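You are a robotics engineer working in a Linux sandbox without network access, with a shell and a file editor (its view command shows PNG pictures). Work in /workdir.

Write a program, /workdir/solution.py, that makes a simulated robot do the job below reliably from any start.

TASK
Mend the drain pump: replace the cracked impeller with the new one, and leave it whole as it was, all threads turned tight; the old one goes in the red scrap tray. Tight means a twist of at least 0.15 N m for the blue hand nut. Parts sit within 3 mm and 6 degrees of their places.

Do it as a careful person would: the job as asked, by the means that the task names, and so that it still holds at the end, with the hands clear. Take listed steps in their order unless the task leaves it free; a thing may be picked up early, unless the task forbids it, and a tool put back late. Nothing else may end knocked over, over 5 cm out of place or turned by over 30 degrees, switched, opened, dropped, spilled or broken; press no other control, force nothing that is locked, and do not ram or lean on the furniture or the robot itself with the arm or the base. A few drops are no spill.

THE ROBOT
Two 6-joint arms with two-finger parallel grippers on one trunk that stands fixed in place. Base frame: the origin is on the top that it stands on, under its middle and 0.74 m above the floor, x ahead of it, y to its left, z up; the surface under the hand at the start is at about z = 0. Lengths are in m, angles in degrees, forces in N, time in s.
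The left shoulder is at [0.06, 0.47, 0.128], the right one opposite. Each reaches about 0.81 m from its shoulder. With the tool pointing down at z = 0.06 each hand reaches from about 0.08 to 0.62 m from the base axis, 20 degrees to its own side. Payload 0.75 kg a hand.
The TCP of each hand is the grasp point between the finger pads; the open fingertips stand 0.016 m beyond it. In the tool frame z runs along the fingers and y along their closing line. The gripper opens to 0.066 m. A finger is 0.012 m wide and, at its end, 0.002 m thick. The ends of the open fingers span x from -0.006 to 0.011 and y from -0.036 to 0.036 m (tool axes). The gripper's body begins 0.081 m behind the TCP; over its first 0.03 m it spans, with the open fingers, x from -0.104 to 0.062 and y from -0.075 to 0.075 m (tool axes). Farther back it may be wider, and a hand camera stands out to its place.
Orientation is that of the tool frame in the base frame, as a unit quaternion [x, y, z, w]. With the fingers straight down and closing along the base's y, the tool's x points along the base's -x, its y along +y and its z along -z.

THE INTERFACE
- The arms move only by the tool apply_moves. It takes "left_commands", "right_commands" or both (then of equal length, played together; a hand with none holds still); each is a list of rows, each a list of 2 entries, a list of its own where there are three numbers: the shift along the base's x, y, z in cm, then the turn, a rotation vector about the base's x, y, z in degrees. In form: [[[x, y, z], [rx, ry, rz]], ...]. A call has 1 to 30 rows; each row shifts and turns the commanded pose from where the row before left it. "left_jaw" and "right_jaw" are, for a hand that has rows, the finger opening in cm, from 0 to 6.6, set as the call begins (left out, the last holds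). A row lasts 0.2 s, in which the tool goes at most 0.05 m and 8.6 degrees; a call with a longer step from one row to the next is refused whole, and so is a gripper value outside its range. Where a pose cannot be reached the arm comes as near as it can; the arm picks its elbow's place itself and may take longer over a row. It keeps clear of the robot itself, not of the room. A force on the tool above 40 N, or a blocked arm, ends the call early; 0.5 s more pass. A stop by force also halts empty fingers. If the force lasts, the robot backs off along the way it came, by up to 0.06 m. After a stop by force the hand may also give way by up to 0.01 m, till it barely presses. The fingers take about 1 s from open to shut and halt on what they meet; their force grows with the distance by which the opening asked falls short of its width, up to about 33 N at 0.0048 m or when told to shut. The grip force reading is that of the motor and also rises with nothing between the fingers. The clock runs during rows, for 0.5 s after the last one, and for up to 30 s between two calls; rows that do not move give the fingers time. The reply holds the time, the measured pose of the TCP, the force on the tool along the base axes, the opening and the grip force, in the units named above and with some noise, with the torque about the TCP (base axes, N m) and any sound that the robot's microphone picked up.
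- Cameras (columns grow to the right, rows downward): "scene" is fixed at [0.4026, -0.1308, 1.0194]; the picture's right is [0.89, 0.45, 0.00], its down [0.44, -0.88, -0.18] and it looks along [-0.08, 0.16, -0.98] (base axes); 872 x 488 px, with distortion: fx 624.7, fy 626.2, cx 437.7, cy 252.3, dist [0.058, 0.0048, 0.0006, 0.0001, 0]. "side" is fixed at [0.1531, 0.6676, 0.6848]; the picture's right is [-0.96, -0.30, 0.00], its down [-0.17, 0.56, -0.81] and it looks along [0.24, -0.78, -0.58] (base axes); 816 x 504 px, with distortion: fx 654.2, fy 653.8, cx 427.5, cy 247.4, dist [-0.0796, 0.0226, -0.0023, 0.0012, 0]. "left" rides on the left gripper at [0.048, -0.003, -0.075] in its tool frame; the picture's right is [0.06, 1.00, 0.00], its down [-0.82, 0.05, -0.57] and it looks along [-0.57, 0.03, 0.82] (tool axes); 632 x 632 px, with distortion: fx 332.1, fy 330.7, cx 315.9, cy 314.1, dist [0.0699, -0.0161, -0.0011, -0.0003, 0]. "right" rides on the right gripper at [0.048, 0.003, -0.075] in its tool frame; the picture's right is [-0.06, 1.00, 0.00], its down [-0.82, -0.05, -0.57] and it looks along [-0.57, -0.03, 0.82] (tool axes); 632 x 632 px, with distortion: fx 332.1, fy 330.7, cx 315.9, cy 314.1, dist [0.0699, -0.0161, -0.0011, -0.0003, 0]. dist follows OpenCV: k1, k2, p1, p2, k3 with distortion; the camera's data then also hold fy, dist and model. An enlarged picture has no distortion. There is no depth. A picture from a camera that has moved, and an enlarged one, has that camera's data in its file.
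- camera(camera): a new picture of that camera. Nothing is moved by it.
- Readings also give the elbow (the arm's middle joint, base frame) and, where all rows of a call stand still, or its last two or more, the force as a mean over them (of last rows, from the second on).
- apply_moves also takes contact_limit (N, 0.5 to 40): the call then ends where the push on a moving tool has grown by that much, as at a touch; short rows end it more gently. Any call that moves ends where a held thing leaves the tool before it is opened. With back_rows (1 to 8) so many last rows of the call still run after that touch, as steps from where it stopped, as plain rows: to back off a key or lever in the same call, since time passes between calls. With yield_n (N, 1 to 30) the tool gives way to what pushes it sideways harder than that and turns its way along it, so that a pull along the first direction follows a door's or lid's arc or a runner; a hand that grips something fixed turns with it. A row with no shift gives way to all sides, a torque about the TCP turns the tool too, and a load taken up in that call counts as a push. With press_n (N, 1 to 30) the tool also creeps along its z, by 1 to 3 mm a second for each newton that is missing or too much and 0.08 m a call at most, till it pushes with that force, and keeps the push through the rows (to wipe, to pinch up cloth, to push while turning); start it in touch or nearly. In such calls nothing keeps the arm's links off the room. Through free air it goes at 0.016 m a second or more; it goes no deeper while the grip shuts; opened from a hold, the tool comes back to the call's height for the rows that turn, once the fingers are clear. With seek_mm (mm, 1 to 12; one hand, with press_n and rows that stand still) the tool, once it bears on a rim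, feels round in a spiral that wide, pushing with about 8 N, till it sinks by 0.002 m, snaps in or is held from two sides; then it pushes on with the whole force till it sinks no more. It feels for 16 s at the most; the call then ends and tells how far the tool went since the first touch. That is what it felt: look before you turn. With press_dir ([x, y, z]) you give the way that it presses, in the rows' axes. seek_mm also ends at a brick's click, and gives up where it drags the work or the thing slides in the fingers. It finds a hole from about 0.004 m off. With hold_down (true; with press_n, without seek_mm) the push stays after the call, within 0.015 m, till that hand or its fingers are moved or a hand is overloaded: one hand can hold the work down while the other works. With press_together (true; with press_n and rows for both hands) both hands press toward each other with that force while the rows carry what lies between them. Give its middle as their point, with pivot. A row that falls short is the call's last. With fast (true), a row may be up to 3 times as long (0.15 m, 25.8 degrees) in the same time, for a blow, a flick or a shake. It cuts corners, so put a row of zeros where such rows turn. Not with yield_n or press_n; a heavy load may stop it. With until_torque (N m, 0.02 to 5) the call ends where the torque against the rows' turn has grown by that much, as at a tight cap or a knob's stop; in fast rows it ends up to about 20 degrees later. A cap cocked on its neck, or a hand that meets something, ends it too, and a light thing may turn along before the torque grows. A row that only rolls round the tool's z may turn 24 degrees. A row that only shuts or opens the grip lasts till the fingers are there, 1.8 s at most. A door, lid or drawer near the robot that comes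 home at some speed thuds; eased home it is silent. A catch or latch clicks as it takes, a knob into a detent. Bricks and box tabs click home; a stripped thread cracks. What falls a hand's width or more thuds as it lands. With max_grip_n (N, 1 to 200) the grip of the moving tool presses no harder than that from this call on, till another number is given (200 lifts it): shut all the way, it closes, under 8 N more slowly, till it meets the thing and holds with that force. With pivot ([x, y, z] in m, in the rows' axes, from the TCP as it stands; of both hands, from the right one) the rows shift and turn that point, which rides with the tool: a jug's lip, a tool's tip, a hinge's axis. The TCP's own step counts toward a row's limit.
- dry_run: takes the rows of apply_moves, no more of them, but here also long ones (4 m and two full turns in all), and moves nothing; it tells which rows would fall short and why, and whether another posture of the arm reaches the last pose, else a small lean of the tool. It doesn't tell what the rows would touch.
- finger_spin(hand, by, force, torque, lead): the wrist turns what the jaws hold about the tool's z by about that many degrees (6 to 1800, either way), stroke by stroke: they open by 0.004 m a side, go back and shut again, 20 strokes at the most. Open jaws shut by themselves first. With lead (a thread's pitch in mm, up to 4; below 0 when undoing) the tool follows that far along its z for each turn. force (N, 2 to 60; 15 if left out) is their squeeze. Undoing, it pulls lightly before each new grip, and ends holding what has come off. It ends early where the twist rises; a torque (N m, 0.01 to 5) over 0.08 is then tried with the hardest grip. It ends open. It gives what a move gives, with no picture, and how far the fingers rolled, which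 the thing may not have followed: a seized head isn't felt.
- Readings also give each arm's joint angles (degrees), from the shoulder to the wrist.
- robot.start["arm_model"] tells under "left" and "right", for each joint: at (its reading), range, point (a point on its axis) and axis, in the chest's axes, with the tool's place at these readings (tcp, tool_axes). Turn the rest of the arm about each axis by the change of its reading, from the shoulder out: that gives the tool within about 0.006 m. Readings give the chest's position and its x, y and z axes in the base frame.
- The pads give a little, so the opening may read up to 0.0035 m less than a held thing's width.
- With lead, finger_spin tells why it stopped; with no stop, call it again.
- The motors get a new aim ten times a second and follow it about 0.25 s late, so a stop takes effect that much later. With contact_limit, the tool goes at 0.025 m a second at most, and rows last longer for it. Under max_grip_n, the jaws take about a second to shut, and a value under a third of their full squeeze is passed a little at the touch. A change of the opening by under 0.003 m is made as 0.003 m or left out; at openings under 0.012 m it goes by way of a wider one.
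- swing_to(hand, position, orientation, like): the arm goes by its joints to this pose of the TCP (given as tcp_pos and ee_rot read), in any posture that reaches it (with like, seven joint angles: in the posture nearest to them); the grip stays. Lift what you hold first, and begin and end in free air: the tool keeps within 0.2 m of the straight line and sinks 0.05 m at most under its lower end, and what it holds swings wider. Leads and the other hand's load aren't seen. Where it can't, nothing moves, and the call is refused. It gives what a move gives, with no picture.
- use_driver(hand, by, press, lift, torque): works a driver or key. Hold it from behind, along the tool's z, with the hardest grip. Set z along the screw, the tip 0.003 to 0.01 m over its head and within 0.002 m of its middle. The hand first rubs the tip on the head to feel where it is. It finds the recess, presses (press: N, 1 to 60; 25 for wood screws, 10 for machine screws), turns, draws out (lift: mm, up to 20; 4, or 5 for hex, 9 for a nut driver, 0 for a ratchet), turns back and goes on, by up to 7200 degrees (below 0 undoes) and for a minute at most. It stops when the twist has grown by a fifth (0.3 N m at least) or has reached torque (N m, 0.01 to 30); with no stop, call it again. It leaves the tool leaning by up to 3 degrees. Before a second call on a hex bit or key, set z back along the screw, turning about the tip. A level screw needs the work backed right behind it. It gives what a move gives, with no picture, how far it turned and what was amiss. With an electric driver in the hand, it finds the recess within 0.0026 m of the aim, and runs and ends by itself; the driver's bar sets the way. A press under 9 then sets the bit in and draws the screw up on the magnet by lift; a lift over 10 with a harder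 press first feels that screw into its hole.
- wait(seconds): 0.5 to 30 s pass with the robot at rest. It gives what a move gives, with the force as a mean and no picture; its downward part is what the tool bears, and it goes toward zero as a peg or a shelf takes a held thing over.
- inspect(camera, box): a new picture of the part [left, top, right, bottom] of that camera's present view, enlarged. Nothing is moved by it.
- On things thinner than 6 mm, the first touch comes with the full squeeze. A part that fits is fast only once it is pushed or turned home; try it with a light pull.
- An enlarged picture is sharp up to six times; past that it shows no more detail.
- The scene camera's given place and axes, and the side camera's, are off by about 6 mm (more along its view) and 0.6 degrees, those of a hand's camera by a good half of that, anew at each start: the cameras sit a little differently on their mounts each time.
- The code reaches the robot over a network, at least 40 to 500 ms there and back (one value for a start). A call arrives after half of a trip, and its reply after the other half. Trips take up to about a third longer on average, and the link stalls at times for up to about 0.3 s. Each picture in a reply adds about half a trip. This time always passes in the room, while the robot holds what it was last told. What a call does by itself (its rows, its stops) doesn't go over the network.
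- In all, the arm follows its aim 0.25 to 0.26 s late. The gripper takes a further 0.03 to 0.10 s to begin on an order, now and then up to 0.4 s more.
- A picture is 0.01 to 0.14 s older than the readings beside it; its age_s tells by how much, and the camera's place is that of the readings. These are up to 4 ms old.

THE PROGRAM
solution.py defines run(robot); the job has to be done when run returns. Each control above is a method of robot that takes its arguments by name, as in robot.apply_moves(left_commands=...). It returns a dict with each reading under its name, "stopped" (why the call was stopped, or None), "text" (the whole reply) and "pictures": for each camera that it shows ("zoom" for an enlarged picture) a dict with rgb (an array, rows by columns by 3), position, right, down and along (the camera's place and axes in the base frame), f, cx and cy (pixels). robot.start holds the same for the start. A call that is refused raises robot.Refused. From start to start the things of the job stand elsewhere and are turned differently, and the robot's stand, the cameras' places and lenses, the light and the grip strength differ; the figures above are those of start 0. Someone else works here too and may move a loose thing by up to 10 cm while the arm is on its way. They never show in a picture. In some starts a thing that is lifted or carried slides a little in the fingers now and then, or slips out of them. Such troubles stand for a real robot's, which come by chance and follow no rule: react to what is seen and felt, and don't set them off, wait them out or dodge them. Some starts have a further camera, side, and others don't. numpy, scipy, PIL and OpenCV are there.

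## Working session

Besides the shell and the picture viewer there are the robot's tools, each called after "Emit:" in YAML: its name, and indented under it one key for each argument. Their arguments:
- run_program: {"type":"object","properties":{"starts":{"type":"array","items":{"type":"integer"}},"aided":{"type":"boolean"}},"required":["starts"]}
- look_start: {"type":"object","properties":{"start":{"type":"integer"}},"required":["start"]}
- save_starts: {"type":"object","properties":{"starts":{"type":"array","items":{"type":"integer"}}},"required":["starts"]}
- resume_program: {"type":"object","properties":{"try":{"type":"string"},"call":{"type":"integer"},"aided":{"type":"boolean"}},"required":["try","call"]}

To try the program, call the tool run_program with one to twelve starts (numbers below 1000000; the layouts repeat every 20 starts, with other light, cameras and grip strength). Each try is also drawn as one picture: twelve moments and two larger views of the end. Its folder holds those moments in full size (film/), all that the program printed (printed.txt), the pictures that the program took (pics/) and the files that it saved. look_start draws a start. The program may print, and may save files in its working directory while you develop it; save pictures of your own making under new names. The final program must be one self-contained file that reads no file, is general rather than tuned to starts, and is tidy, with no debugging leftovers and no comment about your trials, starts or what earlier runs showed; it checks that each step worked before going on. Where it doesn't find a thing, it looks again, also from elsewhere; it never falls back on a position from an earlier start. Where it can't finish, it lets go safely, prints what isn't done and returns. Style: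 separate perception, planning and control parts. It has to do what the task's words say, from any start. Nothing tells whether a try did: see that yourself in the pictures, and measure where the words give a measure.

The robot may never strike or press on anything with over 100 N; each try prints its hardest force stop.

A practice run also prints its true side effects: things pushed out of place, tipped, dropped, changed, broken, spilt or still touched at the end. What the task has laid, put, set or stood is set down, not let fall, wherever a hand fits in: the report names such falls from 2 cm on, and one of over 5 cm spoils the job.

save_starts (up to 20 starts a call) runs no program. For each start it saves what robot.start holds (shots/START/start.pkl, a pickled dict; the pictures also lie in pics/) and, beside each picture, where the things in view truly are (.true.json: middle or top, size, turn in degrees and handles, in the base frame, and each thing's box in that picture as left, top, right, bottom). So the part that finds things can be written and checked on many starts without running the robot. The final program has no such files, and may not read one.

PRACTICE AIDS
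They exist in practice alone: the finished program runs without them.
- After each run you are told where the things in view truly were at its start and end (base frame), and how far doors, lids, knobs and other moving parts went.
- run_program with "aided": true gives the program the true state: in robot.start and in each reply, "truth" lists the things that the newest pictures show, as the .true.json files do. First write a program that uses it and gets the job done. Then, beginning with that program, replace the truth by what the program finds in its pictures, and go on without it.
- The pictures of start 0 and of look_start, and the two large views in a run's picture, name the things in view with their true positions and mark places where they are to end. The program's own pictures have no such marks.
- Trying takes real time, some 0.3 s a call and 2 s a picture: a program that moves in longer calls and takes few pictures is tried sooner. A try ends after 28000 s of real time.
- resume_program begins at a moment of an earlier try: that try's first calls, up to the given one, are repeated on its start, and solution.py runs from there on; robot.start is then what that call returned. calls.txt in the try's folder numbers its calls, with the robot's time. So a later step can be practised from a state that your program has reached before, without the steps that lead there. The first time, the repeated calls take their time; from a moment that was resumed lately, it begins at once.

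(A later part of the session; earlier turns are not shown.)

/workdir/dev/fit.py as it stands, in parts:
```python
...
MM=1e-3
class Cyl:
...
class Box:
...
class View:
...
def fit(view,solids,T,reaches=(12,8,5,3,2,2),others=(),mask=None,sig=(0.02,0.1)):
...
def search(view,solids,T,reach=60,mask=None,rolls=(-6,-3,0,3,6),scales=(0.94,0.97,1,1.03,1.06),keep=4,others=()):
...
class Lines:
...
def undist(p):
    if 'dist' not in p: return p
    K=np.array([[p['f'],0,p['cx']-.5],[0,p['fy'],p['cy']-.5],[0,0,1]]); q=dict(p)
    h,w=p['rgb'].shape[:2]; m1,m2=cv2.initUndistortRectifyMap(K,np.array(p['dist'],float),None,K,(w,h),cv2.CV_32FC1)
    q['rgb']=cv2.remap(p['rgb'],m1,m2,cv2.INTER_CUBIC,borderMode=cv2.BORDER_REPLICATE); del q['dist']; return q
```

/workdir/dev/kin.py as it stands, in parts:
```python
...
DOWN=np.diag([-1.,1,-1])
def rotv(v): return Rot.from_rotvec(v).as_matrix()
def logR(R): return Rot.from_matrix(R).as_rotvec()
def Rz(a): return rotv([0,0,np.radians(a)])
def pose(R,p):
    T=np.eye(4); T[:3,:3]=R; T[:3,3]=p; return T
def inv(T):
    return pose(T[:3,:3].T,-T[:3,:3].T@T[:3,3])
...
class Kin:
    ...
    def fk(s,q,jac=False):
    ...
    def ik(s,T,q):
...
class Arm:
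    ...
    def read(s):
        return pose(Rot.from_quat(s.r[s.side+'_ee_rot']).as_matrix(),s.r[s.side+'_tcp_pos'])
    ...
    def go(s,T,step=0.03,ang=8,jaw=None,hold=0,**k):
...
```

```bash
cd /workdir/dev; cat > t5.py <<'EOF'
from fit import *; from kin import *
np.set_printoptions(linewidth=200,suppress=True,precision=2)
D=pickle.load(open('/workdir/runs/004_start0/log.pkl','rb'))
log=[l for l in D['log'] if l['tag']=='pump']; Ts=pickle.load(open('Ts.pkl','rb'))
K=Kin(D['start'],'left')
for l,Tp in zip(log,Ts):
    r=l['r']; q=np.radians(np.array(r['left_joint angles'])[J]); T=pose(Rot.from_quat(r['left_ee_rot']).as_matrix(),r['left_tcp_pos'])
    F,Jm=K.fk(q,True); qr=K.ik(T,q); qc=K.ik(l['cmd'],q)
    tau=Jm.T@np.r_[r['left_contact_force'],r['left_wrist_torque']]
    v=View(l['pic']); he=inv(T)@v.T; he[:3,3]+=[-0.0023,0.0011,0.0045]
    true=pose(np.eye(3),[0.33,0.05,-0.0005])@inv(Tp)@inv(he); qt=K.ik(true,q)
    print((F[:3,3]-T[:3,3])*1e3,'cmd-q',np.degrees(qc-qr),'tau',tau,'dq',np.degrees(qt-qr),(true[:3,3]-T[:3,3])*1e3)
EOF
python3 t5.py
```

```text
[-0.26 -0.3  -0.12] cmd-q [-0.27  0.42 -0.65 -0.05 -0.75 -0.17] tau [0.23 1.1  2.85 0.09 2.25 0.01] dq [ 0.25 -0.91  1.67  0.36 -2.22 -4.27] [-1.86 -3.46 -0.82]
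[-0.38 -0.55  0.28] cmd-q [-0.14 -0.18 -0.25 -0.05 -0.55 -0.03] tau [ 0.23 -1.08 -1.95  0.06 -1.14 -0.03] dq [ 0.25 -0.8   1.47  0.38 -2.12 -4.22] [-1.93 -3.52 -0.78]
[-0.27 -0.17 -0.07] cmd-q [-0.24 -1.5   0.32 -0.11 -0.76 -0.23] tau [ 0.42 -0.25 -2.42  0.24 -1.68 -0.  ] dq [ 0.22 -0.72  1.23  0.44 -2.02 -4.28] [-1.65 -3.26 -0.83]
[0.4  0.33 0.13] cmd-q [ 0.17  0.08 -0.49 -0.02 -0.26  0.27] tau [-0.11  0.08  0.6   0.03  1.01 -0.01] dq [-0.26 -2.08  4.16  1.58 -3.35 -4.97] [-0.7  -4.2  -0.16]
[-0.24  0.07 -0.4 ] cmd-q [-0.22 -2.1   0.5   0.32 -0.79  0.39] tau [ 0.31 -0.75 -2.63  0.05 -2.06 -0.02] dq [ 0.31 -0.82  1.5   0.2  -2.   -4.2 ] [-1.99 -3.21 -0.7 ]
[-0.28 -0.37 -0.08] cmd-q [-0.22 -1.85  0.19  0.38 -0.88  0.14] tau [-0.26  1.37  0.82 -0.08 -0.07 -0.03] dq [ 0.31 -0.59  1.08  0.18 -1.61 -4.22] [-1.84 -3.25 -0.54]
[ 0.02 -0.21 -0.14] cmd-q [-0.39 -1.42  0.15  0.36 -0.98 -0.33] tau [ 0.13 -0.19 -2.44  0.06 -1.74  0.01] dq [ 0.34 -0.58  1.    0.2  -1.61 -4.12] [-1.93 -3.02 -0.76]
[0.1  0.13 0.29] cmd-q [ 0.36  0.25 -0.29 -0.04 -0.63  0.02] tau [-0.17  0.83  2.81 -0.09  2.15  0.01] dq [ 0.21 -0.91  1.69  0.53 -2.24 -4.29] [-2.13 -3.51 -0.86]
[-0.49 -0.16 -0.15] cmd-q [ 0.31  0.15 -0.1  -0.4  -0.79 -0.38] tau [-0.45  0.29  1.15 -0.21  0.89 -0.02] dq [ 0.18 -0.83  1.54  0.69 -2.08 -4.29] [-2.38 -3.64 -0.77]
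[-0.19 -0.38 -0.17] cmd-q [ 0.33 -0.26  0.62 -0.48 -1.61 -0.27] tau [0.13 1.68 3.29 0.05 2.15 0.02] dq [ 0.18 -0.73  1.38  0.67 -1.8  -4.29] [-2.52 -3.29 -0.87]
[-0.38 -0.13  0.34] cmd-q [ 0.29 -0.31  0.71 -0.08 -1.54 -0.17] tau [ 0.17 -0.01  0.26  0.07  0.35 -0.03] dq [ 0.22 -0.62  1.16  0.51 -1.56 -4.27] [-2.32 -3.13 -0.69]
[ 0.35 -0.02 -0.23] cmd-q [ 0.25 -0.3   0.62 -0.47 -1.4   0.28] tau [-0.15 -0.33  0.3  -0.09  0.53  0.  ] dq [ 0.18 -0.9   1.66  0.71 -2.13 -4.3 ] [-2.55 -3.51 -0.81]
[ 0.66 -0.11 -0.09] cmd-q [ 0.29 -1.49  0.2  -0.04 -0.92  0.29] tau [-0.21 -0.49 -2.42 -0.05 -1.66  0.03] dq [ 0.31 -0.54  0.96  0.42 -1.81 -4.16] [-2.58 -3.8  -0.7 ]
[-0.15  0.25 -0.63] cmd-q [ 0.33 -1.47 -0.21 -0.   -0.43  0.21] tau [-0.17 -0.23 -2.2  -0.02 -1.44 -0.  ] dq [ 0.34 -0.45  0.86  0.4  -1.77 -4.09] [-2.89 -3.52 -0.9 ]
[ 0.28  0.31 -0.11] cmd-q [ 0.15 -1.57 -0.71 -0.07 -0.59  0.03] tau [-0.22  1.52  1.16 -0.1   0.04  0.01] dq [ 0.38 -0.48  0.88  0.35 -1.77 -4.1 ] [-2.96 -3.93 -0.97]
[ 0.1  -0.18 -0.4 ] cmd-q [-0.1   0.59 -0.91 -0.08 -0.41 -0.11] tau [0.17 1.25 2.92 0.07 2.08 0.02] dq [ 0.24 -0.88  1.64  0.37 -2.23 -4.27] [-1.73 -3.56 -0.89]
```

```bash
cd /workdir; cat > solution.py <<'EOF'
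import sys; sys.path.insert(0,'/workdir/dev')
from kin import *
def run(robot):
    L=Arm(robot,'left'); R=Arm(robot,'right')
    R.go(pose(DOWN,[0.25,-0.3,0.3]))
    L.go(pose(DOWN,[0.30,0.08,0.21]))
    K=L.kin; qc=K.ik(L.cmd,L.q()); log=[]
    def step(q,tag,n=1,hold=0):
        T=K.fk(q); d=np.linalg.norm(T[:3,3]-L.cmd[:3,3])
        L.go(T,step=max(d/n*1.001,1e-6),hold=hold)
        log.append((tag,q.copy(),K.ik(L.read(),L.q()),L.r['left_contact_force'],L.r['left_wrist_torque'],L.r['time']))
    sg=np.radians([0.4,1,-1,0.6,0.7,0.5])
    q=qc.copy()
    for s,n in ((1,14),(-1,22),(1,22)):
        for i in range(n):
            q=q+s*0.2*sg; step(q,'stair')
    rng=np.random.default_rng(0)
    for i in range(36):
        q=qc+sg*rng.uniform(-3,3,6)
        step(q,'rand',n=(1,3,8)[i%3])
        if i%4==0: step(q,'hold',hold=8)
    pickle.dump(log,open('log.pkl','wb'))
EOF
```

```text
(no output)
```

Emit:
run_program:
  starts: [0,5]

```text
start 0: the program ran to its end; ended at 153 s after 105 calls; force stops 0; side effects: none; picture: runs/005_start0/film.png
truly, at the start (base frame, m): new impeller middle [0.47, -0.011, 0.014], turned -56.0 degrees; fluff sieve middle [0.33, 0.05, 0.103], turned -90.0 degrees; pump cover middle [0.33, 0.05, 0.121], turned -90.0 degrees; blue hand nut middle [0.33, 0.116, 0.113], turned -90.0 degrees; blue hand nut middle [0.33, -0.016, 0.113], turned -90.0 degrees; red scrap tray top [0.441, -0.142, 0.003], turned -90.0 degrees; red scrap tray middle [0.441, -0.142, 0.018], turned -90.0 degrees
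truly, at the end (base frame, m): new impeller middle [0.47, -0.011, 0.014], turned -56.0 degrees; fluff sieve middle [0.33, 0.05, 0.103], turned -90.0 degrees; pump cover middle [0.33, 0.05, 0.121], turned -90.0 degrees; blue hand nut middle [0.33, 0.116, 0.113], turned -90.0 degrees; blue hand nut middle [0.33, -0.016, 0.113], turned -90.0 degrees; red scrap tray top [0.441, -0.142, 0.003], turned -90.0 degrees; red scrap tray middle [0.441, -0.142, 0.018], turned -90.0 degrees; leaflet middle [0.687, 0.11, 0.133], turned -84.0 degrees

start 5: the program ran to its end; ended at 147 s after 105 calls; force stops 0; side effects: none; picture: runs/005_start5/film.png
truly, at the start (base frame, m): new impeller middle [0.169, -0.043, 0.014], turned -121.0 degrees; fluff sieve middle [0.28, 0.1, 0.103], turned -90.0 degrees; pump cover middle [0.28, 0.1, 0.121], turned -90.0 degrees; blue hand nut middle [0.28, 0.166, 0.113], turned -90.0 degrees; blue hand nut middle [0.28, 0.034, 0.113], turned -90.0 degrees; red scrap tray top [0.28, -0.24, 0.003], turned -90.0 degrees; red scrap tray middle [0.28, -0.24, 0.018], turned -90.0 degrees; leaflet middle [0.571, 0.014, 0.133], turned -95.0 degrees
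truly, at the end (base frame, m): new impeller middle [0.169, -0.043, 0.014], turned -121.0 degrees; fluff sieve middle [0.28, 0.1, 0.103], turned -90.0 degrees; pump cover middle [0.28, 0.1, 0.121], turned -90.0 degrees; blue hand nut middle [0.28, 0.166, 0.113], turned -90.0 degrees; blue hand nut middle [0.28, 0.034, 0.113], turned -90.0 degrees; red scrap tray top [0.28, -0.24, 0.003], turned -90.0 degrees; leaflet middle [0.571, 0.014, 0.133], turned -95.0 degrees; red scrap tray middle [0.28, -0.24, 0.018], turned -90.0 degrees
```

```bash
cd /workdir; python3 -c "import matplotlib; print(matplotlib.__version__)"; ls runs; cat > dev/plot.py <<'EOF'
import numpy as np, cv2
COL=[(200,0,0),(0,0,220),(0,150,0),(0,140,220),(150,0,150),(0,0,0)]
def plot(series,title='',w=600,h=300,line=True):
    im=np.full((h,w,3),255,np.uint8)
    X=np.concatenate([np.asarray(s[0],float) for s in series]);Y=np.concatenate([np.asarray(s[1],float) for s in series])
    x0,x1,y0,y1=X.min(),X.max()+1e-9,Y.min(),Y.max()+1e-9
    f=lambda x,y:(int(45+(x-x0)/(x1-x0)*(w-55)),int(h-20-(y-y0)/(y1-y0)*(h-40)))
    for t in np.linspace(0,1,5):
        y=y0+t*(y1-y0); cv2.line(im,f(x0,y),f(x1,y),(220,220,220)); cv2.putText(im,f'{y:.2f}',(0,f(x0,y)[1]+4),0,.4,(0,0,0))
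        x=x0+t*(x1-x0); cv2.putText(im,f'{x:.1f}',(f(x,y0)[0]-15,h-4),0,.4,(0,0,0))
    for s,c in zip(series,COL*5):
        p=[f(x,y) for x,y in zip(s[0],s[1])]
        for i,a in enumerate(p):
            cv2.circle(im,a,2,c,-1)
            if line and i: cv2.line(im,p[i-1],a,c)
    cv2.putText(im,title,(60,14),0,.5,(0,0,0)); return im
def grid(ims,cols,out='/workdir/v/m.png'):
    while len(ims)%cols: ims.append(np.full_like(ims[0],255))
    cv2.imwrite(out,np.vstack([np.hstack(ims[i:i+cols]) for i in range(0,len(ims),cols)]))
EOF
cd dev; cat > t6.py <<'EOF'
import pickle,glob,numpy as np
from plot import *
ims=[]
logs=[pickle.load(open(f,'rb')) for f in sorted(glob.glob('../runs/00[56]*/log.pkl'))]
for j in range(6):
    S=[];S2=[]
    for log in logs:
        c=np.degrees([l[1][j] for l in log]);q=np.degrees([l[2][j] for l in log]); st=np.array([l[0]=='stair' for l in log])
        S.append((np.arange(st.sum()),(c-q)[st])); i=np.flatnonzero(~st); S2.append((q[i]-q[i-1],(c-q)[i]))
    ims+=[plot(S,f'J{j+1} stair cmd-q',800,240),plot(S2,f'J{j+1} cmd-q vs move',800,240,line=False)]
grid(ims,2)
EOF
python3 t6.py
```

```text
002_start0
003_start0
004_start0
005_start0
005_start5Traceback (most recent call last):
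  File "<string>", line 1, in <module>
    import matplotlib; print(matplotlib.__version__)
    ^^^^^^^^^^^^^^^^^
ModuleNotFoundError: No module named 'matplotlib'
```

View /workdir/v/m.png

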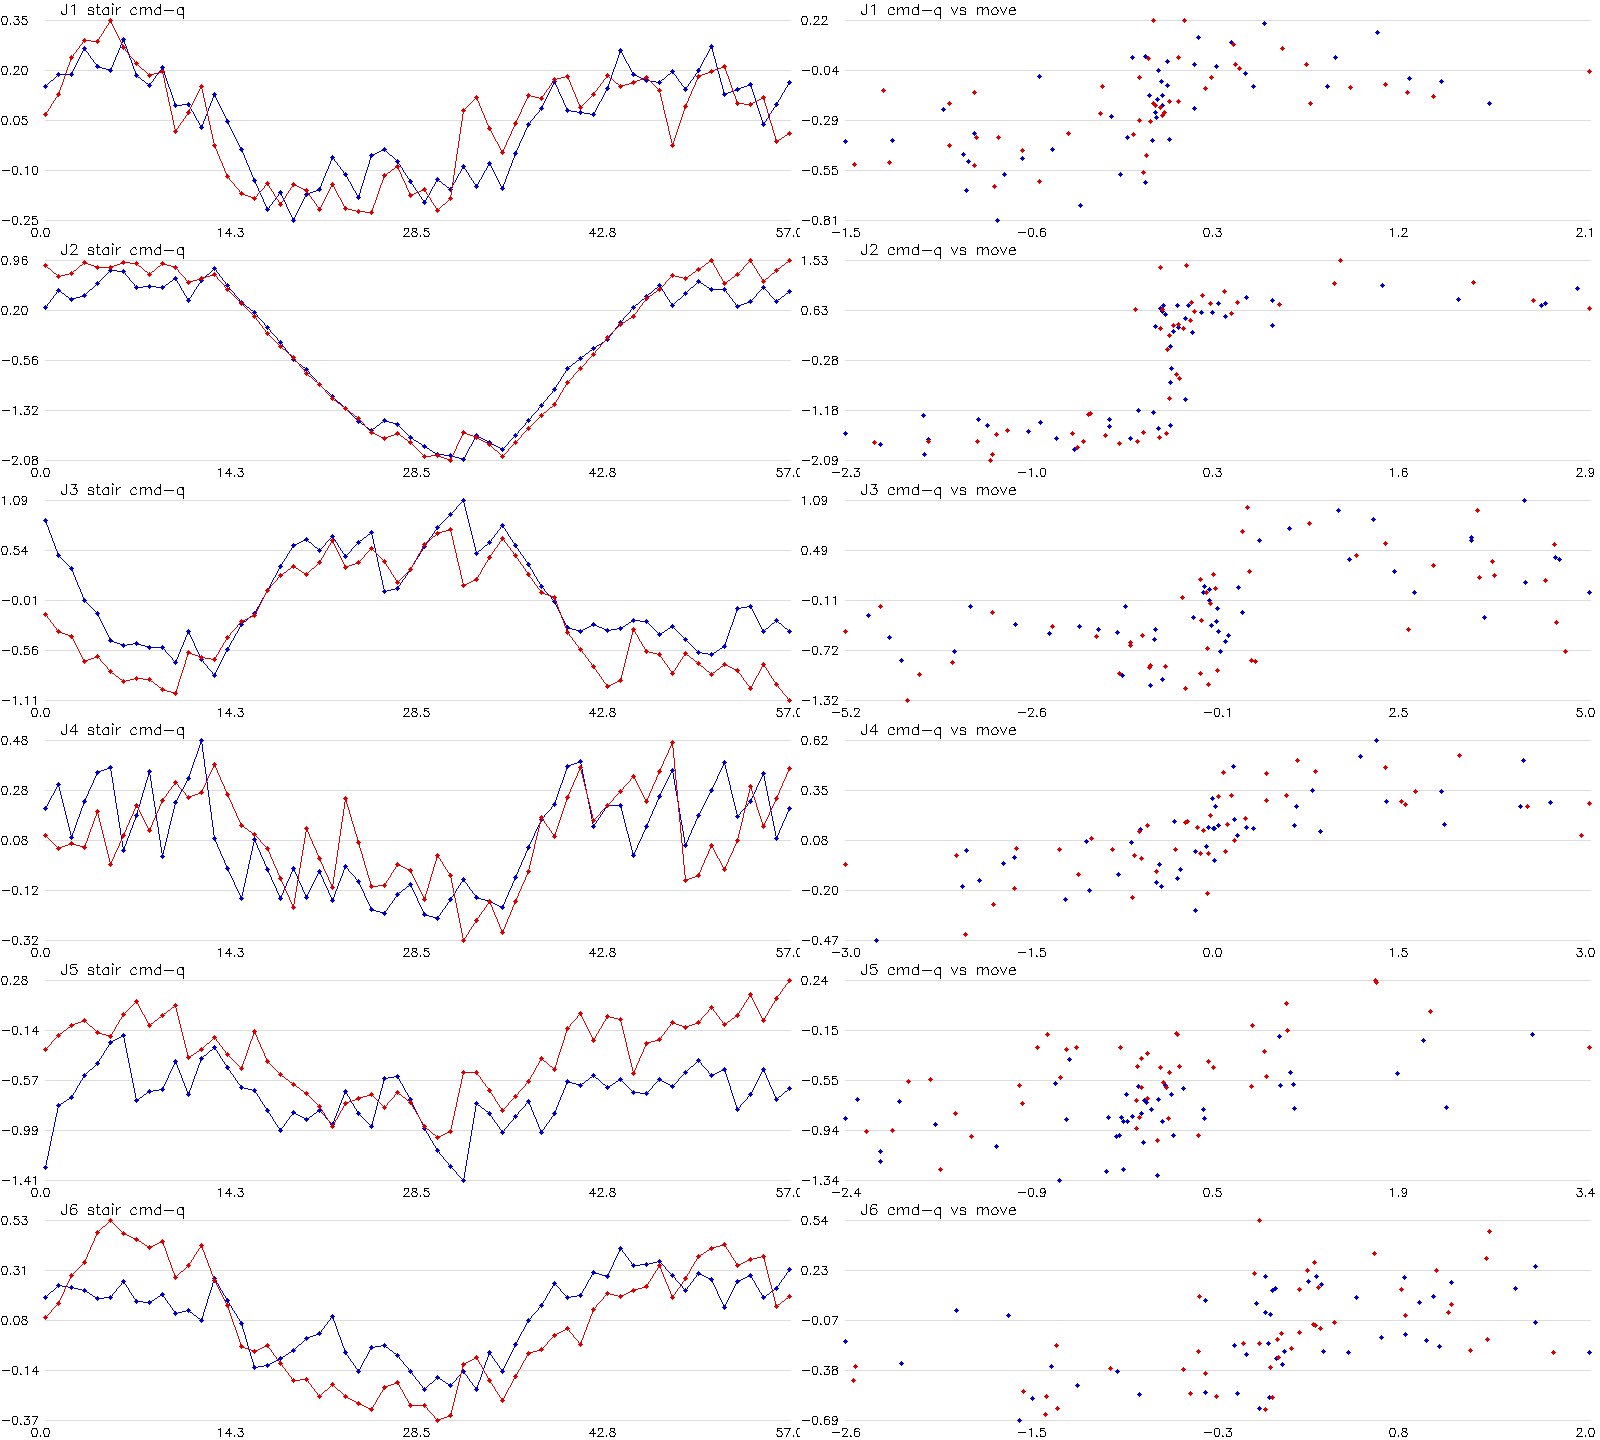

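```bash
cd /workdir/dev; cat > models.py <<'EOF'
from fit import *
from scipy.spatial import ConvexHull
class Hull:
    def __init__(s,pts): s.eq=ConvexHull(np.array(pts)*MM).equations
    def samples(s,eye): return np.zeros((0,3)),np.zeros((0,3))
    def holds(s,P,m): return np.zeros(len(P),bool)
    def blocks(s,eye,P,m):
        a=s.eq[:,:3]@eye+s.eq[:,3]+m; b=(P-eye)@s.eq[:,:3].T; b=np.where(np.abs(b)<1e-12,1e-12,b); t=-a/b
        return np.maximum(np.where(b<0,t,0).max(1),0)<np.minimum(np.where(b>0,t,1).min(1),1)
def finger_edges(w):
    segs=[]
    for s in (-1,1):
        y=lambda d:s*(w/2+d)
        segs+=[((8.7,y(-.06),15.6),(-1.1,y(-.06),15.6)),((-1.1,y(-.06),15.6),(-16.3,y(4.17),-25.7)),((8.7,y(1.92),15.6),(15.9,y(17.85),-20.7))]
    return [Lines(segs,20)]
def fingers(w):
    out=[]
    for s in (-1,1):
        y=lambda d:s*(w/2+d)
        out.append(Hull([(x,y(d),z) for x,d,z in [(8.7,0,15.6),(8.7,2,15.6),(-1.1,0,15.6),(-1.1,2,15.6),(20,5.5,-40),(20,26,-40),(-28,7.5,-58),(-28,30,-58),(20,7.5,-58)]]))
        out.append(Hull([(x,y(d),z) for x,z in [(20,-40),(27,-46),(30,-54),(27,-64),(-20,-64),(-20,-50)] for d in (7,40)]))
    return out
def base():
    S=[Box(-12,12,-78,78,85.3,94.2,edges='tbs'),Cyl(40,72,94.2,hole=37,edges='tbs'),Cyl(39,72,76,edges='')]
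    S+=[Box(-40,40,-50,50,0,5.2),Box(-12,12,-72,72,0,5)]
    for s in (-1,1):
        S+=[Cyl(4.4,5,8.2,y=s*62,edges='t'),Cyl(12.5,5,47,x=-27,y=s*16,edges='')]
        a,b=sorted((s*35,s*41)); S+=[Box(-24,24,a,b,5,50,edges='')]
    S+=[Box(-20,20,-36,36,5,52,edges=''),Box(30,72,-25,-5,68,88,edges='')]
    return S
def shifted(S,dx=0,dy=0,dz=0):
    import copy
    out=copy.deepcopy(S); d=np.array([dx,dy,dz])*MM
    for s in out:
        if isinstance(s,Cyl): s.x+=d[0]; s.y+=d[1]; s.z0+=d[2]; s.z1+=d[2]
        else: s.lo+=d; s.hi+=d
    return out
COVER=[Cyl(40,0,5.1),Box(-12,12,-79,79,0,5.1),Cyl(24.35,5.1,35.8,edges='ts'),Cyl(13.35,35.8,53.8,hole=10.8,edges='tsh')]
NUT=[Cyl(13.4,10,26,hole=3.17,edges='tbh'),Cyl(7.5,0,10,edges='sb')]
def pump(cover=True,nuts=(-1,1)):
    S=base()
    if cover: S+=shifted(COVER,dz=94.2)
    for s in nuts: S+=shifted(NUT,dy=66*s,dz=99.8)
    return S
EOF
cat > ctl.py <<'EOF'
from kin import *; from models import *
np.set_printoptions(linewidth=200,suppress=True,precision=2)
PLAY=np.radians([0.15,1.1,0.5,0.15,0.2,0.15])
Z=[0,0,0]
LOG=[]
def trans(x,y,z): return pose(np.eye(3),[x,y,z])
def short(T): return f'{np.round(T[:3,3]*1e3,1)} r{np.round(np.degrees(logR(T[:3,:3])),1)}'
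def hshort(T): return short(T@pose(DOWN,Z))
class Hand:
    def __init__(s,robot,side,state=None):
        s.robot=robot; s.side=side; s.kin=Kin(robot.start,side) if 'arm_model' in robot.start else None; s.r=robot.start
        s.dR=np.eye(3); s.dp=np.zeros(3); s.s=np.zeros(6); s.jaw=0.066
        if state: s.__dict__.update(state); return
        v=View(undist(robot.start['pictures'][side])); s.nom=inv(s.read())@v.T
        T1,q,n=search(v,finger_edges(66),inv(s.nom),30,rolls=(0,),keep=3); s.eye=inv(T1); print(side,'eye',q,(s.eye-s.nom)[:3,3]*1e3)
    def state(s): return {k:getattr(s,k) for k in ('kin','dR','dp','s','jaw','nom','eye')}
    def g(s,k): return s.r[s.side+'_'+k]
    def read(s): return pose(Rot.from_quat(s.g('ee_rot')).as_matrix(),s.g('tcp_pos'))
    def q(s): return s.kin.ik(s.read(),np.radians(np.array(s.g('joint angles'))[J]))
    def true(s): T=s.read(); return pose(s.dR@T[:3,:3],T[:3,3]+s.dp)
    def toread(s,T): return pose(s.dR.T@T[:3,:3],T[:3,3]-s.dp)
    def send(s,rows,jaw=None,**k):
        if jaw is not None: k[s.side+'_jaw']=jaw*100; s.jaw=jaw
        s.r=s.robot.apply_moves(**{s.side+'_commands':rows},**k)
        if s.r['stopped']: print('STOP',s.r['stopped'])
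        return s.r
    def grip(s,jaw,n=1,**k):
        s.send([[Z,Z]]*n,jaw,**k); return s.g('gripper_width'),s.g('finger_force')
    def go(s,T,step=0.03,ang=7,jaw=None,tol=0.1,**k):
        A=s.read(); B=s.toread(T); d=B[:3,3]-A[:3,3]; w=logR(B[:3,:3]@A[:3,:3].T)
        n=int(max(1,np.ceil(np.linalg.norm(d)/step),np.ceil(np.degrees(np.linalg.norm(w))/ang)))
        q0=q=s.q(); C=s.kin.fk(q+s.s); rows=[]; sl=s.s.copy(); anchor=q.copy()
        for i in range(1,n+1):
            q=s.kin.ik(pose(rotv(w*i/n)@A[:3,:3],A[:3,3]+d*i/n),q)
            mv=np.abs(q-anchor)>np.radians(tol)*np.array([.5,.7,1,1,1,1]); sl=np.where(mv,np.sign(q-anchor)*PLAY,sl); last=np.where(mv,q-anchor,0); anchor=np.where(mv,q,anchor)
            N=s.kin.fk(anchor+sl); rows.append([list((N[:3,3]-C[:3,3])*100),list(np.degrees(logR(N[:3,:3]@C[:3,:3].T)))]); C=N
        while rows:
            s.send(rows[:30],jaw,**k); rows=rows[30:]
            if s.r['stopped']: s.s[:]=0; return s.r
        q1=s.q(); moved=np.abs(q1-q0)>np.radians(0.15)
        s.s=np.where(moved&(np.sign(q1-q0)==np.sign(sl))|(np.abs(q1-q0)>0.02),sl,np.clip(anchor+sl-q1,-PLAY,PLAY))
        return s.r
    def settle(s,T,tol=0.0006,ztol=0.0015,n=8,verbose=False):
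        for i in range(n):
            C=s.true(); e=T[:3,3]-C[:3,3]; a=np.degrees(np.linalg.norm(logR(T[:3,:3]@C[:3,:3].T)))
            if verbose: print('   settle',i,e*1e3,round(a,2),np.degrees(s.kin.ik(s.toread(T),s.q())-s.q()))
            if np.hypot(*e[:2])<tol and abs(e[2])<ztol and a<0.7: break
            s.go(T)
        return i
    def snap(s,box=(66,20,566,520),tag=''):
        r=s.robot.inspect(camera=s.side,box=list(box)); p=r['pictures']['zoom']; v=View(p)
        v.read=v.T@inv(s.nom); v.w_=s.g('gripper_width')*1e3
        v.cam=pose(s.dR@v.read[:3,:3],v.read[:3,3]+s.dp)@s.eye
        v.fing=(fingers(v.w_),inv(s.eye))
        LOG.append(dict(tag=tag,side=s.side,pic=p,r={k:x for k,x in s.r.items() if k!='pictures'},truth=r.get('truth'),cam=v.cam,eye=s.eye,nom=s.nom))
        return v
    def locate(s,S,P,wide=False,others=(),tag='',**k):
        v=s.snap(tag=tag,**k); T=inv(v.cam)@P; o=[v.fing]+list(others)
        if wide: T,q,n=search(v,S,T,60,others=o)
        else: T,q,n=fit(v,S,T,(12,8,5,3,2,2),o)
        if q<0.6 and not wide: T,q,n=search(v,S,inv(v.cam)@P,30,others=o)
        true=P@inv(T)@inv(s.eye); s.dR=true[:3,:3]@v.read[:3,:3].T; s.dp=true[:3,3]-v.read[:3,3]; v.cam=true@s.eye; LOG[-1]['cam']=v.cam
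        print(f'locate {tag} q={q:.2f} n={n} dp',s.dp*1e3,'dR',np.degrees(logR(s.dR)),'at',hshort(true)); return v
def show(r,keys=('tcp_pos','gripper_width','finger_force','contact_force','wrist_torque'),side='left'):
    extra={k:v for k,v in r.items() if not k.startswith(('left_','right_','chest')) and k not in('text','pictures','truth')}
    print({k:r.get(side+'_'+k) for k in keys},np.round(r[side+'_joint angles'],1),extra)
def truth(robot,cam='scene'):
    r=robot.inspect(camera=cam,box=[0,0,600,480])
    for t in r['truth']:
        if 'tray' not in t['name'] and 'leaflet' not in t['name']: print('    T',t['name'],t['centre'],t['yaw'],t['tilt'])
def save(*hands):
    pickle.dump(dict(log=LOG,hands=[h.state() for h in hands]),open('log.pkl','wb'))
EOF
cat > ../solution.py <<'EOF'
import sys; sys.path.insert(0,'/workdir/dev')
from ctl import *
def run(robot):
    L=Hand(robot,'left'); R=Hand(robot,'right')
    R.go(pose(DOWN,[0.25,-0.3,0.3]))
    P=trans(0.28,0.1,0); S=pump()
    at=lambda x,y,z,yaw=0: P@pose(Rz(yaw)@DOWN,np.array([x,y,z])*1e-3)
    L.go(at(-30,0,220)); L.locate(S,P,True)
    L.go(at(0,66,160),jaw=0.045); L.locate(S,P)
    L.settle(at(0,66,145),verbose=True); L.locate(S,P)
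    for z in (136,130,124,119):
        L.go(at(0,66,z),step=0.01); L.settle(at(0,66,z),verbose=z==130); L.locate(S,P)
        print(z,'grip 15',L.grip(0,max_grip_n=15),hshort(L.true())); L.locate(S,P,tag='grip')
        print(z,'grip max',L.grip(0,max_grip_n=200),hshort(L.true()))
        L.grip(0.045)
    L.settle(at(0,66,122))
    r=L.r=robot.finger_spin(hand='left',by=-720,lead=-1.0); print(r['text']); show(r)
    L.locate(pump(nuts=(-1,)),P,tag='spun')
    truth(robot)
    save(L,R)
EOF
```

```text
(no output)
```

Emit:
run_program:
  starts: [5]
  aided: true

```text
start 5: the program ran to its end; ended at 129 s after 50 calls; force stops 0; side effects: none; picture: runs/006_start5/film.png
truly, at the start (base frame, m): new impeller middle [0.169, -0.043, 0.014], turned -121.0 degrees; fluff sieve middle [0.28, 0.1, 0.103], turned -90.0 degrees; pump cover middle [0.28, 0.1, 0.121], turned -90.0 degrees; blue hand nut middle [0.28, 0.166, 0.113], turned -90.0 degrees; blue hand nut middle [0.28, 0.034, 0.113], turned -90.0 degrees; red scrap tray top [0.28, -0.24, 0.003], turned -90.0 degrees; red scrap tray middle [0.28, -0.24, 0.018], turned -90.0 degrees; leaflet middle [0.571, 0.014, 0.133], turned -95.0 degrees
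truly, at the end (base frame, m): new impeller middle [0.169, -0.043, 0.014], turned -121.0 degrees; fluff sieve middle [0.28, 0.1, 0.103], turned -90.0 degrees; pump cover middle [0.28, 0.1, 0.121], turned -90.0 degrees; blue hand nut middle [0.28, 0.166, 0.114], turned -96.0 degrees; blue hand nut middle [0.28, 0.034, 0.113], turned -90.0 degrees; red scrap tray top [0.28, -0.24, 0.003], turned -90.0 degrees; red scrap tray middle [0.28, -0.24, 0.018], turned -90.0 degrees; leaflet middle [0.571, 0.014, 0.133], turned -95.0 degrees
.06 -0.16  0.35]
locate  q=0.87 n=477 dp [1.69 1.42 0.36] dR [ 0.43 -0.04 -3.39] at [281.  166.3 129.3] r[ 0.   0.1 -0.3]
130 grip 15 (0.0274, 12.7) [280.9 166.  129.4] r[-0.1 -0.  -0.3]
locate grip q=0.88 n=479 dp [1.65 1.29 0.56] dR [ 0.45 -0.06 -3.4 ] at [280.7 166.1 129.5] r[-0.2 -0.  -0.3]
130 grip max (0.0267, 31.4) [280.8 165.8 129.6] r[-0.1 -0.2 -0.3]
locate  q=0.92 n=476 dp [1.68 1.2  0.75] dR [ 0.43 -0.05 -3.42] at [279.5 165.3 121.8] r[0.3 0.3 0. ]
124 grip 15 (0.0274, 11.7) [279.4 165.7 121. ] r[0.7 0.2 0.1]
locate grip q=0.88 n=472 dp [1.78 1.28 0.6 ] dR [ 0.45 -0.03 -3.45] at [279.3 165.9 121. ] r[0.6 0.2 0. ]
124 grip max (0.0267, 31.7) [279.5 165.8 120.9] r[0.7 0.2 0.1]
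locate  q=0.90 n=470 dp [1.55 1.25 0.35] dR [ 0.46 -0.06 -3.42] at [279.6 166.4 119.8] r[-0.6 -0.2 -0.1]
119 grip 15 (0.0274, 12.6) [279.3 165.9 119.8] r[-0.6 -0.4 -0.4]
locate grip q=0.88 n=474 dp [1.64 1.27 0.47] dR [ 0.45 -0.08 -3.43] at [279.4 166.2 120.2] r[-0.6 -0.3 -0.5]
119 grip max (0.0267, 31.5) [279.4 166.  120.1] r[-0.6 -0.4 -0.5]
time: 128.2
left_tcp_pos: [0.2788, 0.167, 0.1216]
left_ee_rot: [-0.697, 0.718, -0.003, -0.003]
left_contact_force: [-0.6, 1.6, -0.5]
left_mean force: [-0.85, 0.74, -0.45]
left_wrist_torque: [-0.12, -0.1, -0.01]
left_gripper_width: 0.066
left_finger_force: 0.1
left_joint angles: [54.1, 5.8, 0.0, 103.5, 0.2, 70.4, 142.3]
left_elbow: [0.1117, 0.398, 0.4211]
right_tcp_pos: [0.2446, -0.3041, 0.3072]
right_ee_rot: [0.0, 1.0, 0.007, 0.004]
right_contact_force: [0.0, 0.0, 0.5]
right_mean force: [-0.21, 0.16, -0.03]
right_wrist_torque: [-0.04, 0.03, -0.02]
right_gripper_width: 0.066
right_finger_force: 0.0
right_joint angles: [41.7, -19.6, 0.0, 94.9, 0.3, 103.9, 41.7]
right_elbow: [0.027, -0.5001, 0.4308]
chest position: [0.0, -0.0, 0.1279]
chest axes: [[1.0, 0.0, 0.0], [0.0, 1.0, 0.0], [0.0, 0.0, 1.0]]
fingers rolled: -365.0
strokes: 4
{'tcp_pos': [0.2788, 0.167, 0.1216], 'gripper_width': 0.066, 'finger_force': 0.1, 'contact_force': [-0.6, 1.6, -0.5], 'wrist_torque': [-0.12, -0.1, -0.01]} [ 54.1   5.8   0.  103.5   0.2  70.4 142.3] {'stopped': None, 'time': 128.2, 'fingers rolled': -365.0, 'strokes': 4}
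locate spun q=0.83 n=107 dp [0.56 1.74 0.57] dR [ 0.8   0.09 -3.36] at [280.  168.6 122.7] r[ 0.2 -0.2 84.9]
    T new impeller [0.169, -0.043, 0.014] -121.0 0
    T fluff sieve [0.28, 0.1, 0.103] -90.0 0
    T pump cover [0.28, 0.1, 0.121] -90.0 0
    T blue hand nut [0.28, 0.166, 0.114] -96.0 0
    T blue hand nut [0.28, 0.034, 0.113] -90.0 0
```

```bash
cd /workdir; d=$(ls -d runs/* | tail -1); echo $d; head -c 5000 $d/printed.txt; tail -5 $d/calls.txt
```

```text
runs/006_start5
left eye 1.0 [-2.99 -2.06  0.3 ]
right eye 1.0 [-1.59 -0.76  7.1 ]
locate  q=0.88 n=978 dp [2.31 2.49 1.47] dR [ 0.35  0.01 -3.16] at [252.  105.4 217.7] r[ 0.7  0.3 -3.2]
locate  q=0.83 n=565 dp [1.84 1.56 0.41] dR [ 0.45 -0.06 -3.33] at [279.5 165.3 161.6] r[-0.2 -0.1 -0.1]
   settle 0 [  0.46   1.44 -16.91] 0.29 [-0.31  0.68  2.45  0.24 -2.96 -0.37]
   settle 1 [-0.14 -0.96 -0.01] 0.2 [ 0.15  0.01 -0.01 -0.09 -0.18  0.17]
   settle 2 [ 0.36 -0.56  3.19] 0.21 [ 0.08 -0.09 -0.51 -0.16  0.52  0.25]
   settle 3 [ 0.16 -0.06 -3.91] 0.23 [-0.12  0.22  0.49  0.21 -0.7  -0.06]
   settle 4 [ 0.36 -0.76 -0.61] 0.27 [ 0.12  0.28 -0.25 -0.19  0.13  0.06]
   settle 5 [-0.44  0.04  0.99] 0.36 [ 0.05 -0.17  0.03  0.01  0.03 -0.3 ]
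locate  q=0.85 n=508 dp [1.39 1.38 0.45] dR [ 0.42 -0.07 -3.38] at [280.5 165.7 145. ] r[0.1 0.1 0.1]
locate  q=0.88 n=489 dp [1.7  1.4  0.55] dR [ 0.42 -0.05 -3.39] at [279.9 166.6 135.3] r[-0.2  0.2 -0. ]
136 grip 15 (0.0271, 12.7) [279.7 166.1 136. ] r[-0.2 -0.4 -0.1]
locate grip q=0.86 n=492 dp [1.69 1.49 0.37] dR [ 0.41 -0.04 -3.36] at [279.8 166.1 136.1] r[-0.3 -0.3 -0.2]
136 grip max (0.0267, 31.8) [279.7 166.2 135.9] r[-0.3 -0.5 -0. ]
   settle 0 [ 0.81  0.61 -0.57] 0.2 [-0.09 -0.07  0.21 -0.12 -0.3  -0.01]
   settle 1 [-0.19 -0.09  0.83] 0.38 [ 0.06 -0.21  0.11 -0.06 -0.16  0.35]
locate  q=0.87 n=477 dp [1.69 1.42 0.36] dR [ 0.43 -0.04 -3.39] at [281.  166.3 129.3] r[ 0.   0.1 -0.3]
130 grip 15 (0.0274, 12.7) [280.9 166.  129.4] r[-0.1 -0.  -0.3]
locate grip q=0.88 n=479 dp [1.65 1.29 0.56] dR [ 0.45 -0.06 -3.4 ] at [280.7 166.1 129.5] r[-0.2 -0.  -0.3]
130 grip max (0.0267, 31.4) [280.8 165.8 129.6] r[-0.1 -0.2 -0.3]
locate  q=0.92 n=476 dp [1.68 1.2  0.75] dR [ 0.43 -0.05 -3.42] at [279.5 165.3 121.8] r[0.3 0.3 0. ]
124 grip 15 (0.0274, 11.7) [279.4 165.7 121. ] r[0.7 0.2 0.1]
locate grip q=0.88 n=472 dp [1.78 1.28 0.6 ] dR [ 0.45 -0.03 -3.45] at [279.3 165.9 121. ] r[0.6 0.2 0. ]
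124 grip max (0.0267, 31.7) [279.5 165.8 120.9] r[0.7 0.2 0.1]
locate  q=0.90 n=470 dp [1.55 1.25 0.35] dR [ 0.46 -0.06 -3.42] at [279.6 166.4 119.8] r[-0.6 -0.2 -0.1]
119 grip 15 (0.0274, 12.6) [279.3 165.9 119.8] r[-0.6 -0.4 -0.4]
locate grip q=0.88 n=474 dp [1.64 1.27 0.47] dR [ 0.45 -0.08 -3.43] at [279.4 166.2 120.2] r[-0.6 -0.3 -0.5]
119 grip max (0.0267, 31.5) [279.4 166.  120.1] r[-0.6 -0.4 -0.5]
time: 128.2
left_tcp_pos: [0.2788, 0.167, 0.1216]
left_ee_rot: [-0.697, 0.718, -0.003, -0.003]
left_contact_force: [-0.6, 1.6, -0.5]
left_mean force: [-0.85, 0.74, -0.45]
left_wrist_torque: [-0.12, -0.1, -0.01]
left_gripper_width: 0.066
left_finger_force: 0.1
left_joint angles: [54.1, 5.8, 0.0, 103.5, 0.2, 70.4, 142.3]
left_elbow: [0.1117, 0.398, 0.4211]
right_tcp_pos: [0.2446, -0.3041, 0.3072]
right_ee_rot: [0.0, 1.0, 0.007, 0.004]
right_contact_force: [0.0, 0.0, 0.5]
right_mean force: [-0.21, 0.16, -0.03]
right_wrist_torque: [-0.04, 0.03, -0.02]
right_gripper_width: 0.066
right_finger_force: 0.0
right_joint angles: [41.7, -19.6, 0.0, 94.9, 0.3, 103.9, 41.7]
right_elbow: [0.027, -0.5001, 0.4308]
chest position: [0.0, -0.0, 0.1279]
chest axes: [[1.0, 0.0, 0.0], [0.0, 1.0, 0.0], [0.0, 0.0, 1.0]]
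fingers rolled: -365.0
strokes: 4
{'tcp_pos': [0.2788, 0.167, 0.1216], 'gripper_width': 0.066, 'finger_force': 0.1, 'contact_force': [-0.6, 1.6, -0.5], 'wrist_torque': [-0.12, -0.1, -0.01]} [ 54.1   5.8   0.  103.5   0.2  70.4 142.3] {'stopped': None, 'time': 128.2, 'fingers rolled': -365.0, 'strokes': 4}
locate spun q=0.83 n=107 dp [0.56 1.74 0.57] dR [ 0.8   0.09 -3.36] at [280.  168.6 122.7] r[ 0.2 -0.2 84.9]
    T new impeller [0.169, -0.043, 0.014] -121.0 0
    T fluff sieve [0.28, 0.1, 0.103] -90.0 0
    T pump cover [0.28, 0.1, 0.121] -90.0 0
    T blue hand nut [0.28, 0.166, 0.114] -96.0 0
    T blue hand nut [0.28, 0.034, 0.113] -90.0 0
46 52.3 s apply_moves
47 53.4 s apply_moves
48 128.2 s finger_spin
49 128.5 s inspect
50 129.1 s inspect
```

```bash
cd /workdir/dev; cat >> ctl.py <<'EOF'
def resume(robot,run):
    D=pickle.load(open(f'/workdir/runs/{run}/log.pkl','rb')); r=robot.wait(seconds=0.5); robot.start=r
    return [Hand(robot,s,st) for s,st in zip(('left','right'),D['hands'])]
def roll(h,deg,rise=0,rate=22,jaw=None,**k):
    n=int(np.ceil(abs(deg)/rate)); ax=-h.read()[:3,2]
    return h.send([[list(ax*rise*100/n),list(ax*deg/n)]]*n,jaw,**k)
def j6(h): return h.g('joint angles')[6]
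EOF
cat > ../solution.py <<'EOF'
import sys,time; sys.path.insert(0,'/workdir/dev')
from ctl import *
def run(robot):
    L,R=resume(robot,'006_start5')
    P=trans(0.28,0.1,0); S=pump()
    at=lambda x,y,z,yaw=0: P@pose(Rz(yaw)@DOWN,np.array([x,y,z])*1e-3)
    L.go(at(0,66,126)); L.locate(pump(nuts=(-1,)),P); L.settle(at(0,66,126)); L.grip(0.038)
    for k in range(9):
        t=time.time()
        roll(L,-160-j6(L)); print('back',hshort(L.true()),L.g('contact_force'))
        T=L.true(); T[:2,3]=at(0,66,0)[:2,3]; T[2,3]=0.126+k*0.0008; L.settle(T,tol=0.001,ztol=0.003,n=3)
        print(L.grip(0,max_grip_n=200),hshort(L.true()))
        try: roll(L,160-j6(L))
        except robot.Refused as e: print(e); break
        print('turned',hshort(L.true()),L.g('contact_force'),L.g('wrist_torque'),L.g('gripper_width'),L.r['time'])
        z0=L.true()[2,3]; T=L.true(); L.go(trans(0,0,0.006)@T)
        dz=L.true()[2,3]-z0; print('pull',round(dz*1e3,1),L.g('contact_force'),L.g('gripper_width'),time.time()-t)
        truth(robot)
        if dz>0.004: break
        L.send([[[0,0,-0.6],Z]]); L.grip(0.038)
    save(L,R)
EOF
```

```text
(no output)
```

Emit:
resume_program:
  try: "006_start5"
  call: 50
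  aided: true

```text
start 5: the program ran to its end; ended at 284 s after 99 calls; force stops 1, the hardest at 43 N; side effects: none; picture: runs/007_start5/film.png
truly, at the start (base frame, m): new impeller middle [0.169, -0.043, 0.014], turned -121.0 degrees; fluff sieve middle [0.28, 0.1, 0.103], turned -90.0 degrees; pump cover middle [0.28, 0.1, 0.121], turned -90.0 degrees; blue hand nut middle [0.28, 0.166, 0.113], turned -90.0 degrees; blue hand nut middle [0.28, 0.034, 0.113], turned -90.0 degrees; red scrap tray top [0.28, -0.24, 0.003], turned -90.0 degrees; red scrap tray middle [0.28, -0.24, 0.018], turned -90.0 degrees; leaflet middle [0.571, 0.014, 0.133], turned -95.0 degrees
truly, at the end (base frame, m): new impeller middle [0.169, -0.043, 0.014], turned -121.0 degrees; fluff sieve middle [0.28, 0.1, 0.103], turned -90.0 degrees; pump cover middle [0.279, 0.1, 0.121], turned -90.0 degrees; blue hand nut middle [0.27, 0.141, 0.113], turned 173.0 degrees; blue hand nut middle [0.28, 0.034, 0.113], turned -90.0 degrees; red scrap tray top [0.28, -0.24, 0.003], turned -90.0 degrees; red scrap tray middle [0.28, -0.24, 0.018], turned -90.0 degrees; leaflet middle [0.571, 0.014, 0.133], turned -95.0 degrees
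.03] 0.0261 218.6
pull 0.2 [1.2, -0.5, -24.1] 0.0261 9.793656826019287
    T new impeller [0.169, -0.043, 0.014] -121.0 0
    T fluff sieve [0.28, 0.1, 0.103] -90.0 0
    T pump cover [0.279, 0.1, 0.121] -90.0 0
    T blue hand nut [0.28, 0.166, 0.117] -3.0 0
    T blue hand nut [0.28, 0.034, 0.113] -90.0 0
back [281.2 161.8 134.5] r[  6.6  -4.3 144.2] [4.2, -5.6, -0.1]
(0.0261, 32.9) [278.9 166.7 130.7] r[  6.6  -4.1 144.5]
turned [281.  166.1 133.8] r[  7.    0.5 102.2] [5.3, -7.6, 3.5] [0.04, -0.01, -0.03] 0.0261 234.4
pull 0.3 [0.7, -2.4, -24.3] 0.0261 9.593353509902954
    T new impeller [0.169, -0.043, 0.014] -121.0 0
    T fluff sieve [0.28, 0.1, 0.103] -90.0 0
    T pump cover [0.279, 0.1, 0.121] -90.0 0
    T blue hand nut [0.28, 0.166, 0.118] -40.0 0
    T blue hand nut [0.28, 0.034, 0.113] -90.0 0
back [282.5 163.6 135.1] r[  7.2  -4.7 144.5] [4.6, -6.7, 0.2]
(0.0261, 33.6) [279.5 165.7 131.3] r[  7.1  -4.6 144.1]
turned [281.6 164.1 137.4] r[  7.8   0.4 102.6] [5.4, -4.3, 3.1] [0.15, 0.11, 0.01] 0.0261 249.1
pull 0.1 [4.4, -2.0, -4.7] 0.0257 9.055922031402588
    T new impeller [0.169, -0.043, 0.014] -121.0 0
    T fluff sieve [0.28, 0.1, 0.103] -90.0 0
    T pump cover [0.279, 0.1, 0.121] -90.0 0
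    T blue hand nut [0.28, 0.166, 0.12] -76.0 2
    T blue hand nut [0.28, 0.034, 0.113] -90.0 0
back [280.2 162.7 136.7] r[  8.   -4.4 143.7] [2.5, -4.7, 0.7]
(0.0257, 32.5) [280.6 164.7 134. ] r[  7.8  -4.  143.7]
turned [281.5 160.7 145.2] r[  6.9   1.5 102.5] [4.3, -6.7, 9.1] [0.14, 0.13, -0.12] 0.0257 263.9
pull 0.3 [1.2, -0.8, -0.9] 0.0257 9.30784821510315
    T new impeller [0.169, -0.043, 0.014] -121.0 0
    T fluff sieve [0.28, 0.1, 0.103] -90.0 0
    T pump cover [0.279, 0.1, 0.121] -90.0 0
    T blue hand nut [0.279, 0.163, 0.132] -114.0 5
    T blue hand nut [0.28, 0.034, 0.113] -90.0 0
back [281.4 161.8 143.3] r[  7.7  -3.1 144.7] [3.1, -3.8, 6.6]
STOP stopped in row 1 (left hand): the force on the tool passed its limit at 43 N (the readings are from after the stop); the commanded pose is now the measured one
(0.0, 25.4) [276.9 162.7 142.6] r[  7.   -1.1 144.2]
turned [277.8 162.1 141.6] r[  6.9   2.  103. ] [2.1, -2.6, 2.4] [0.04, 0.09, 0.01] 0.0 280.0
pull 2.9 [-0.3, 0.2, -3.9] 0.0 12.871618747711182
    T new impeller [0.169, -0.043, 0.014] -121.0 0
    T fluff sieve [0.28, 0.1, 0.103] -90.0 0
    T pump cover [0.279, 0.1, 0.121] -90.0 0
    T blue hand nut [0.27, 0.141, 0.113] 173.0 90
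    T blue hand nut [0.28, 0.034, 0.113] -90.0 0
```

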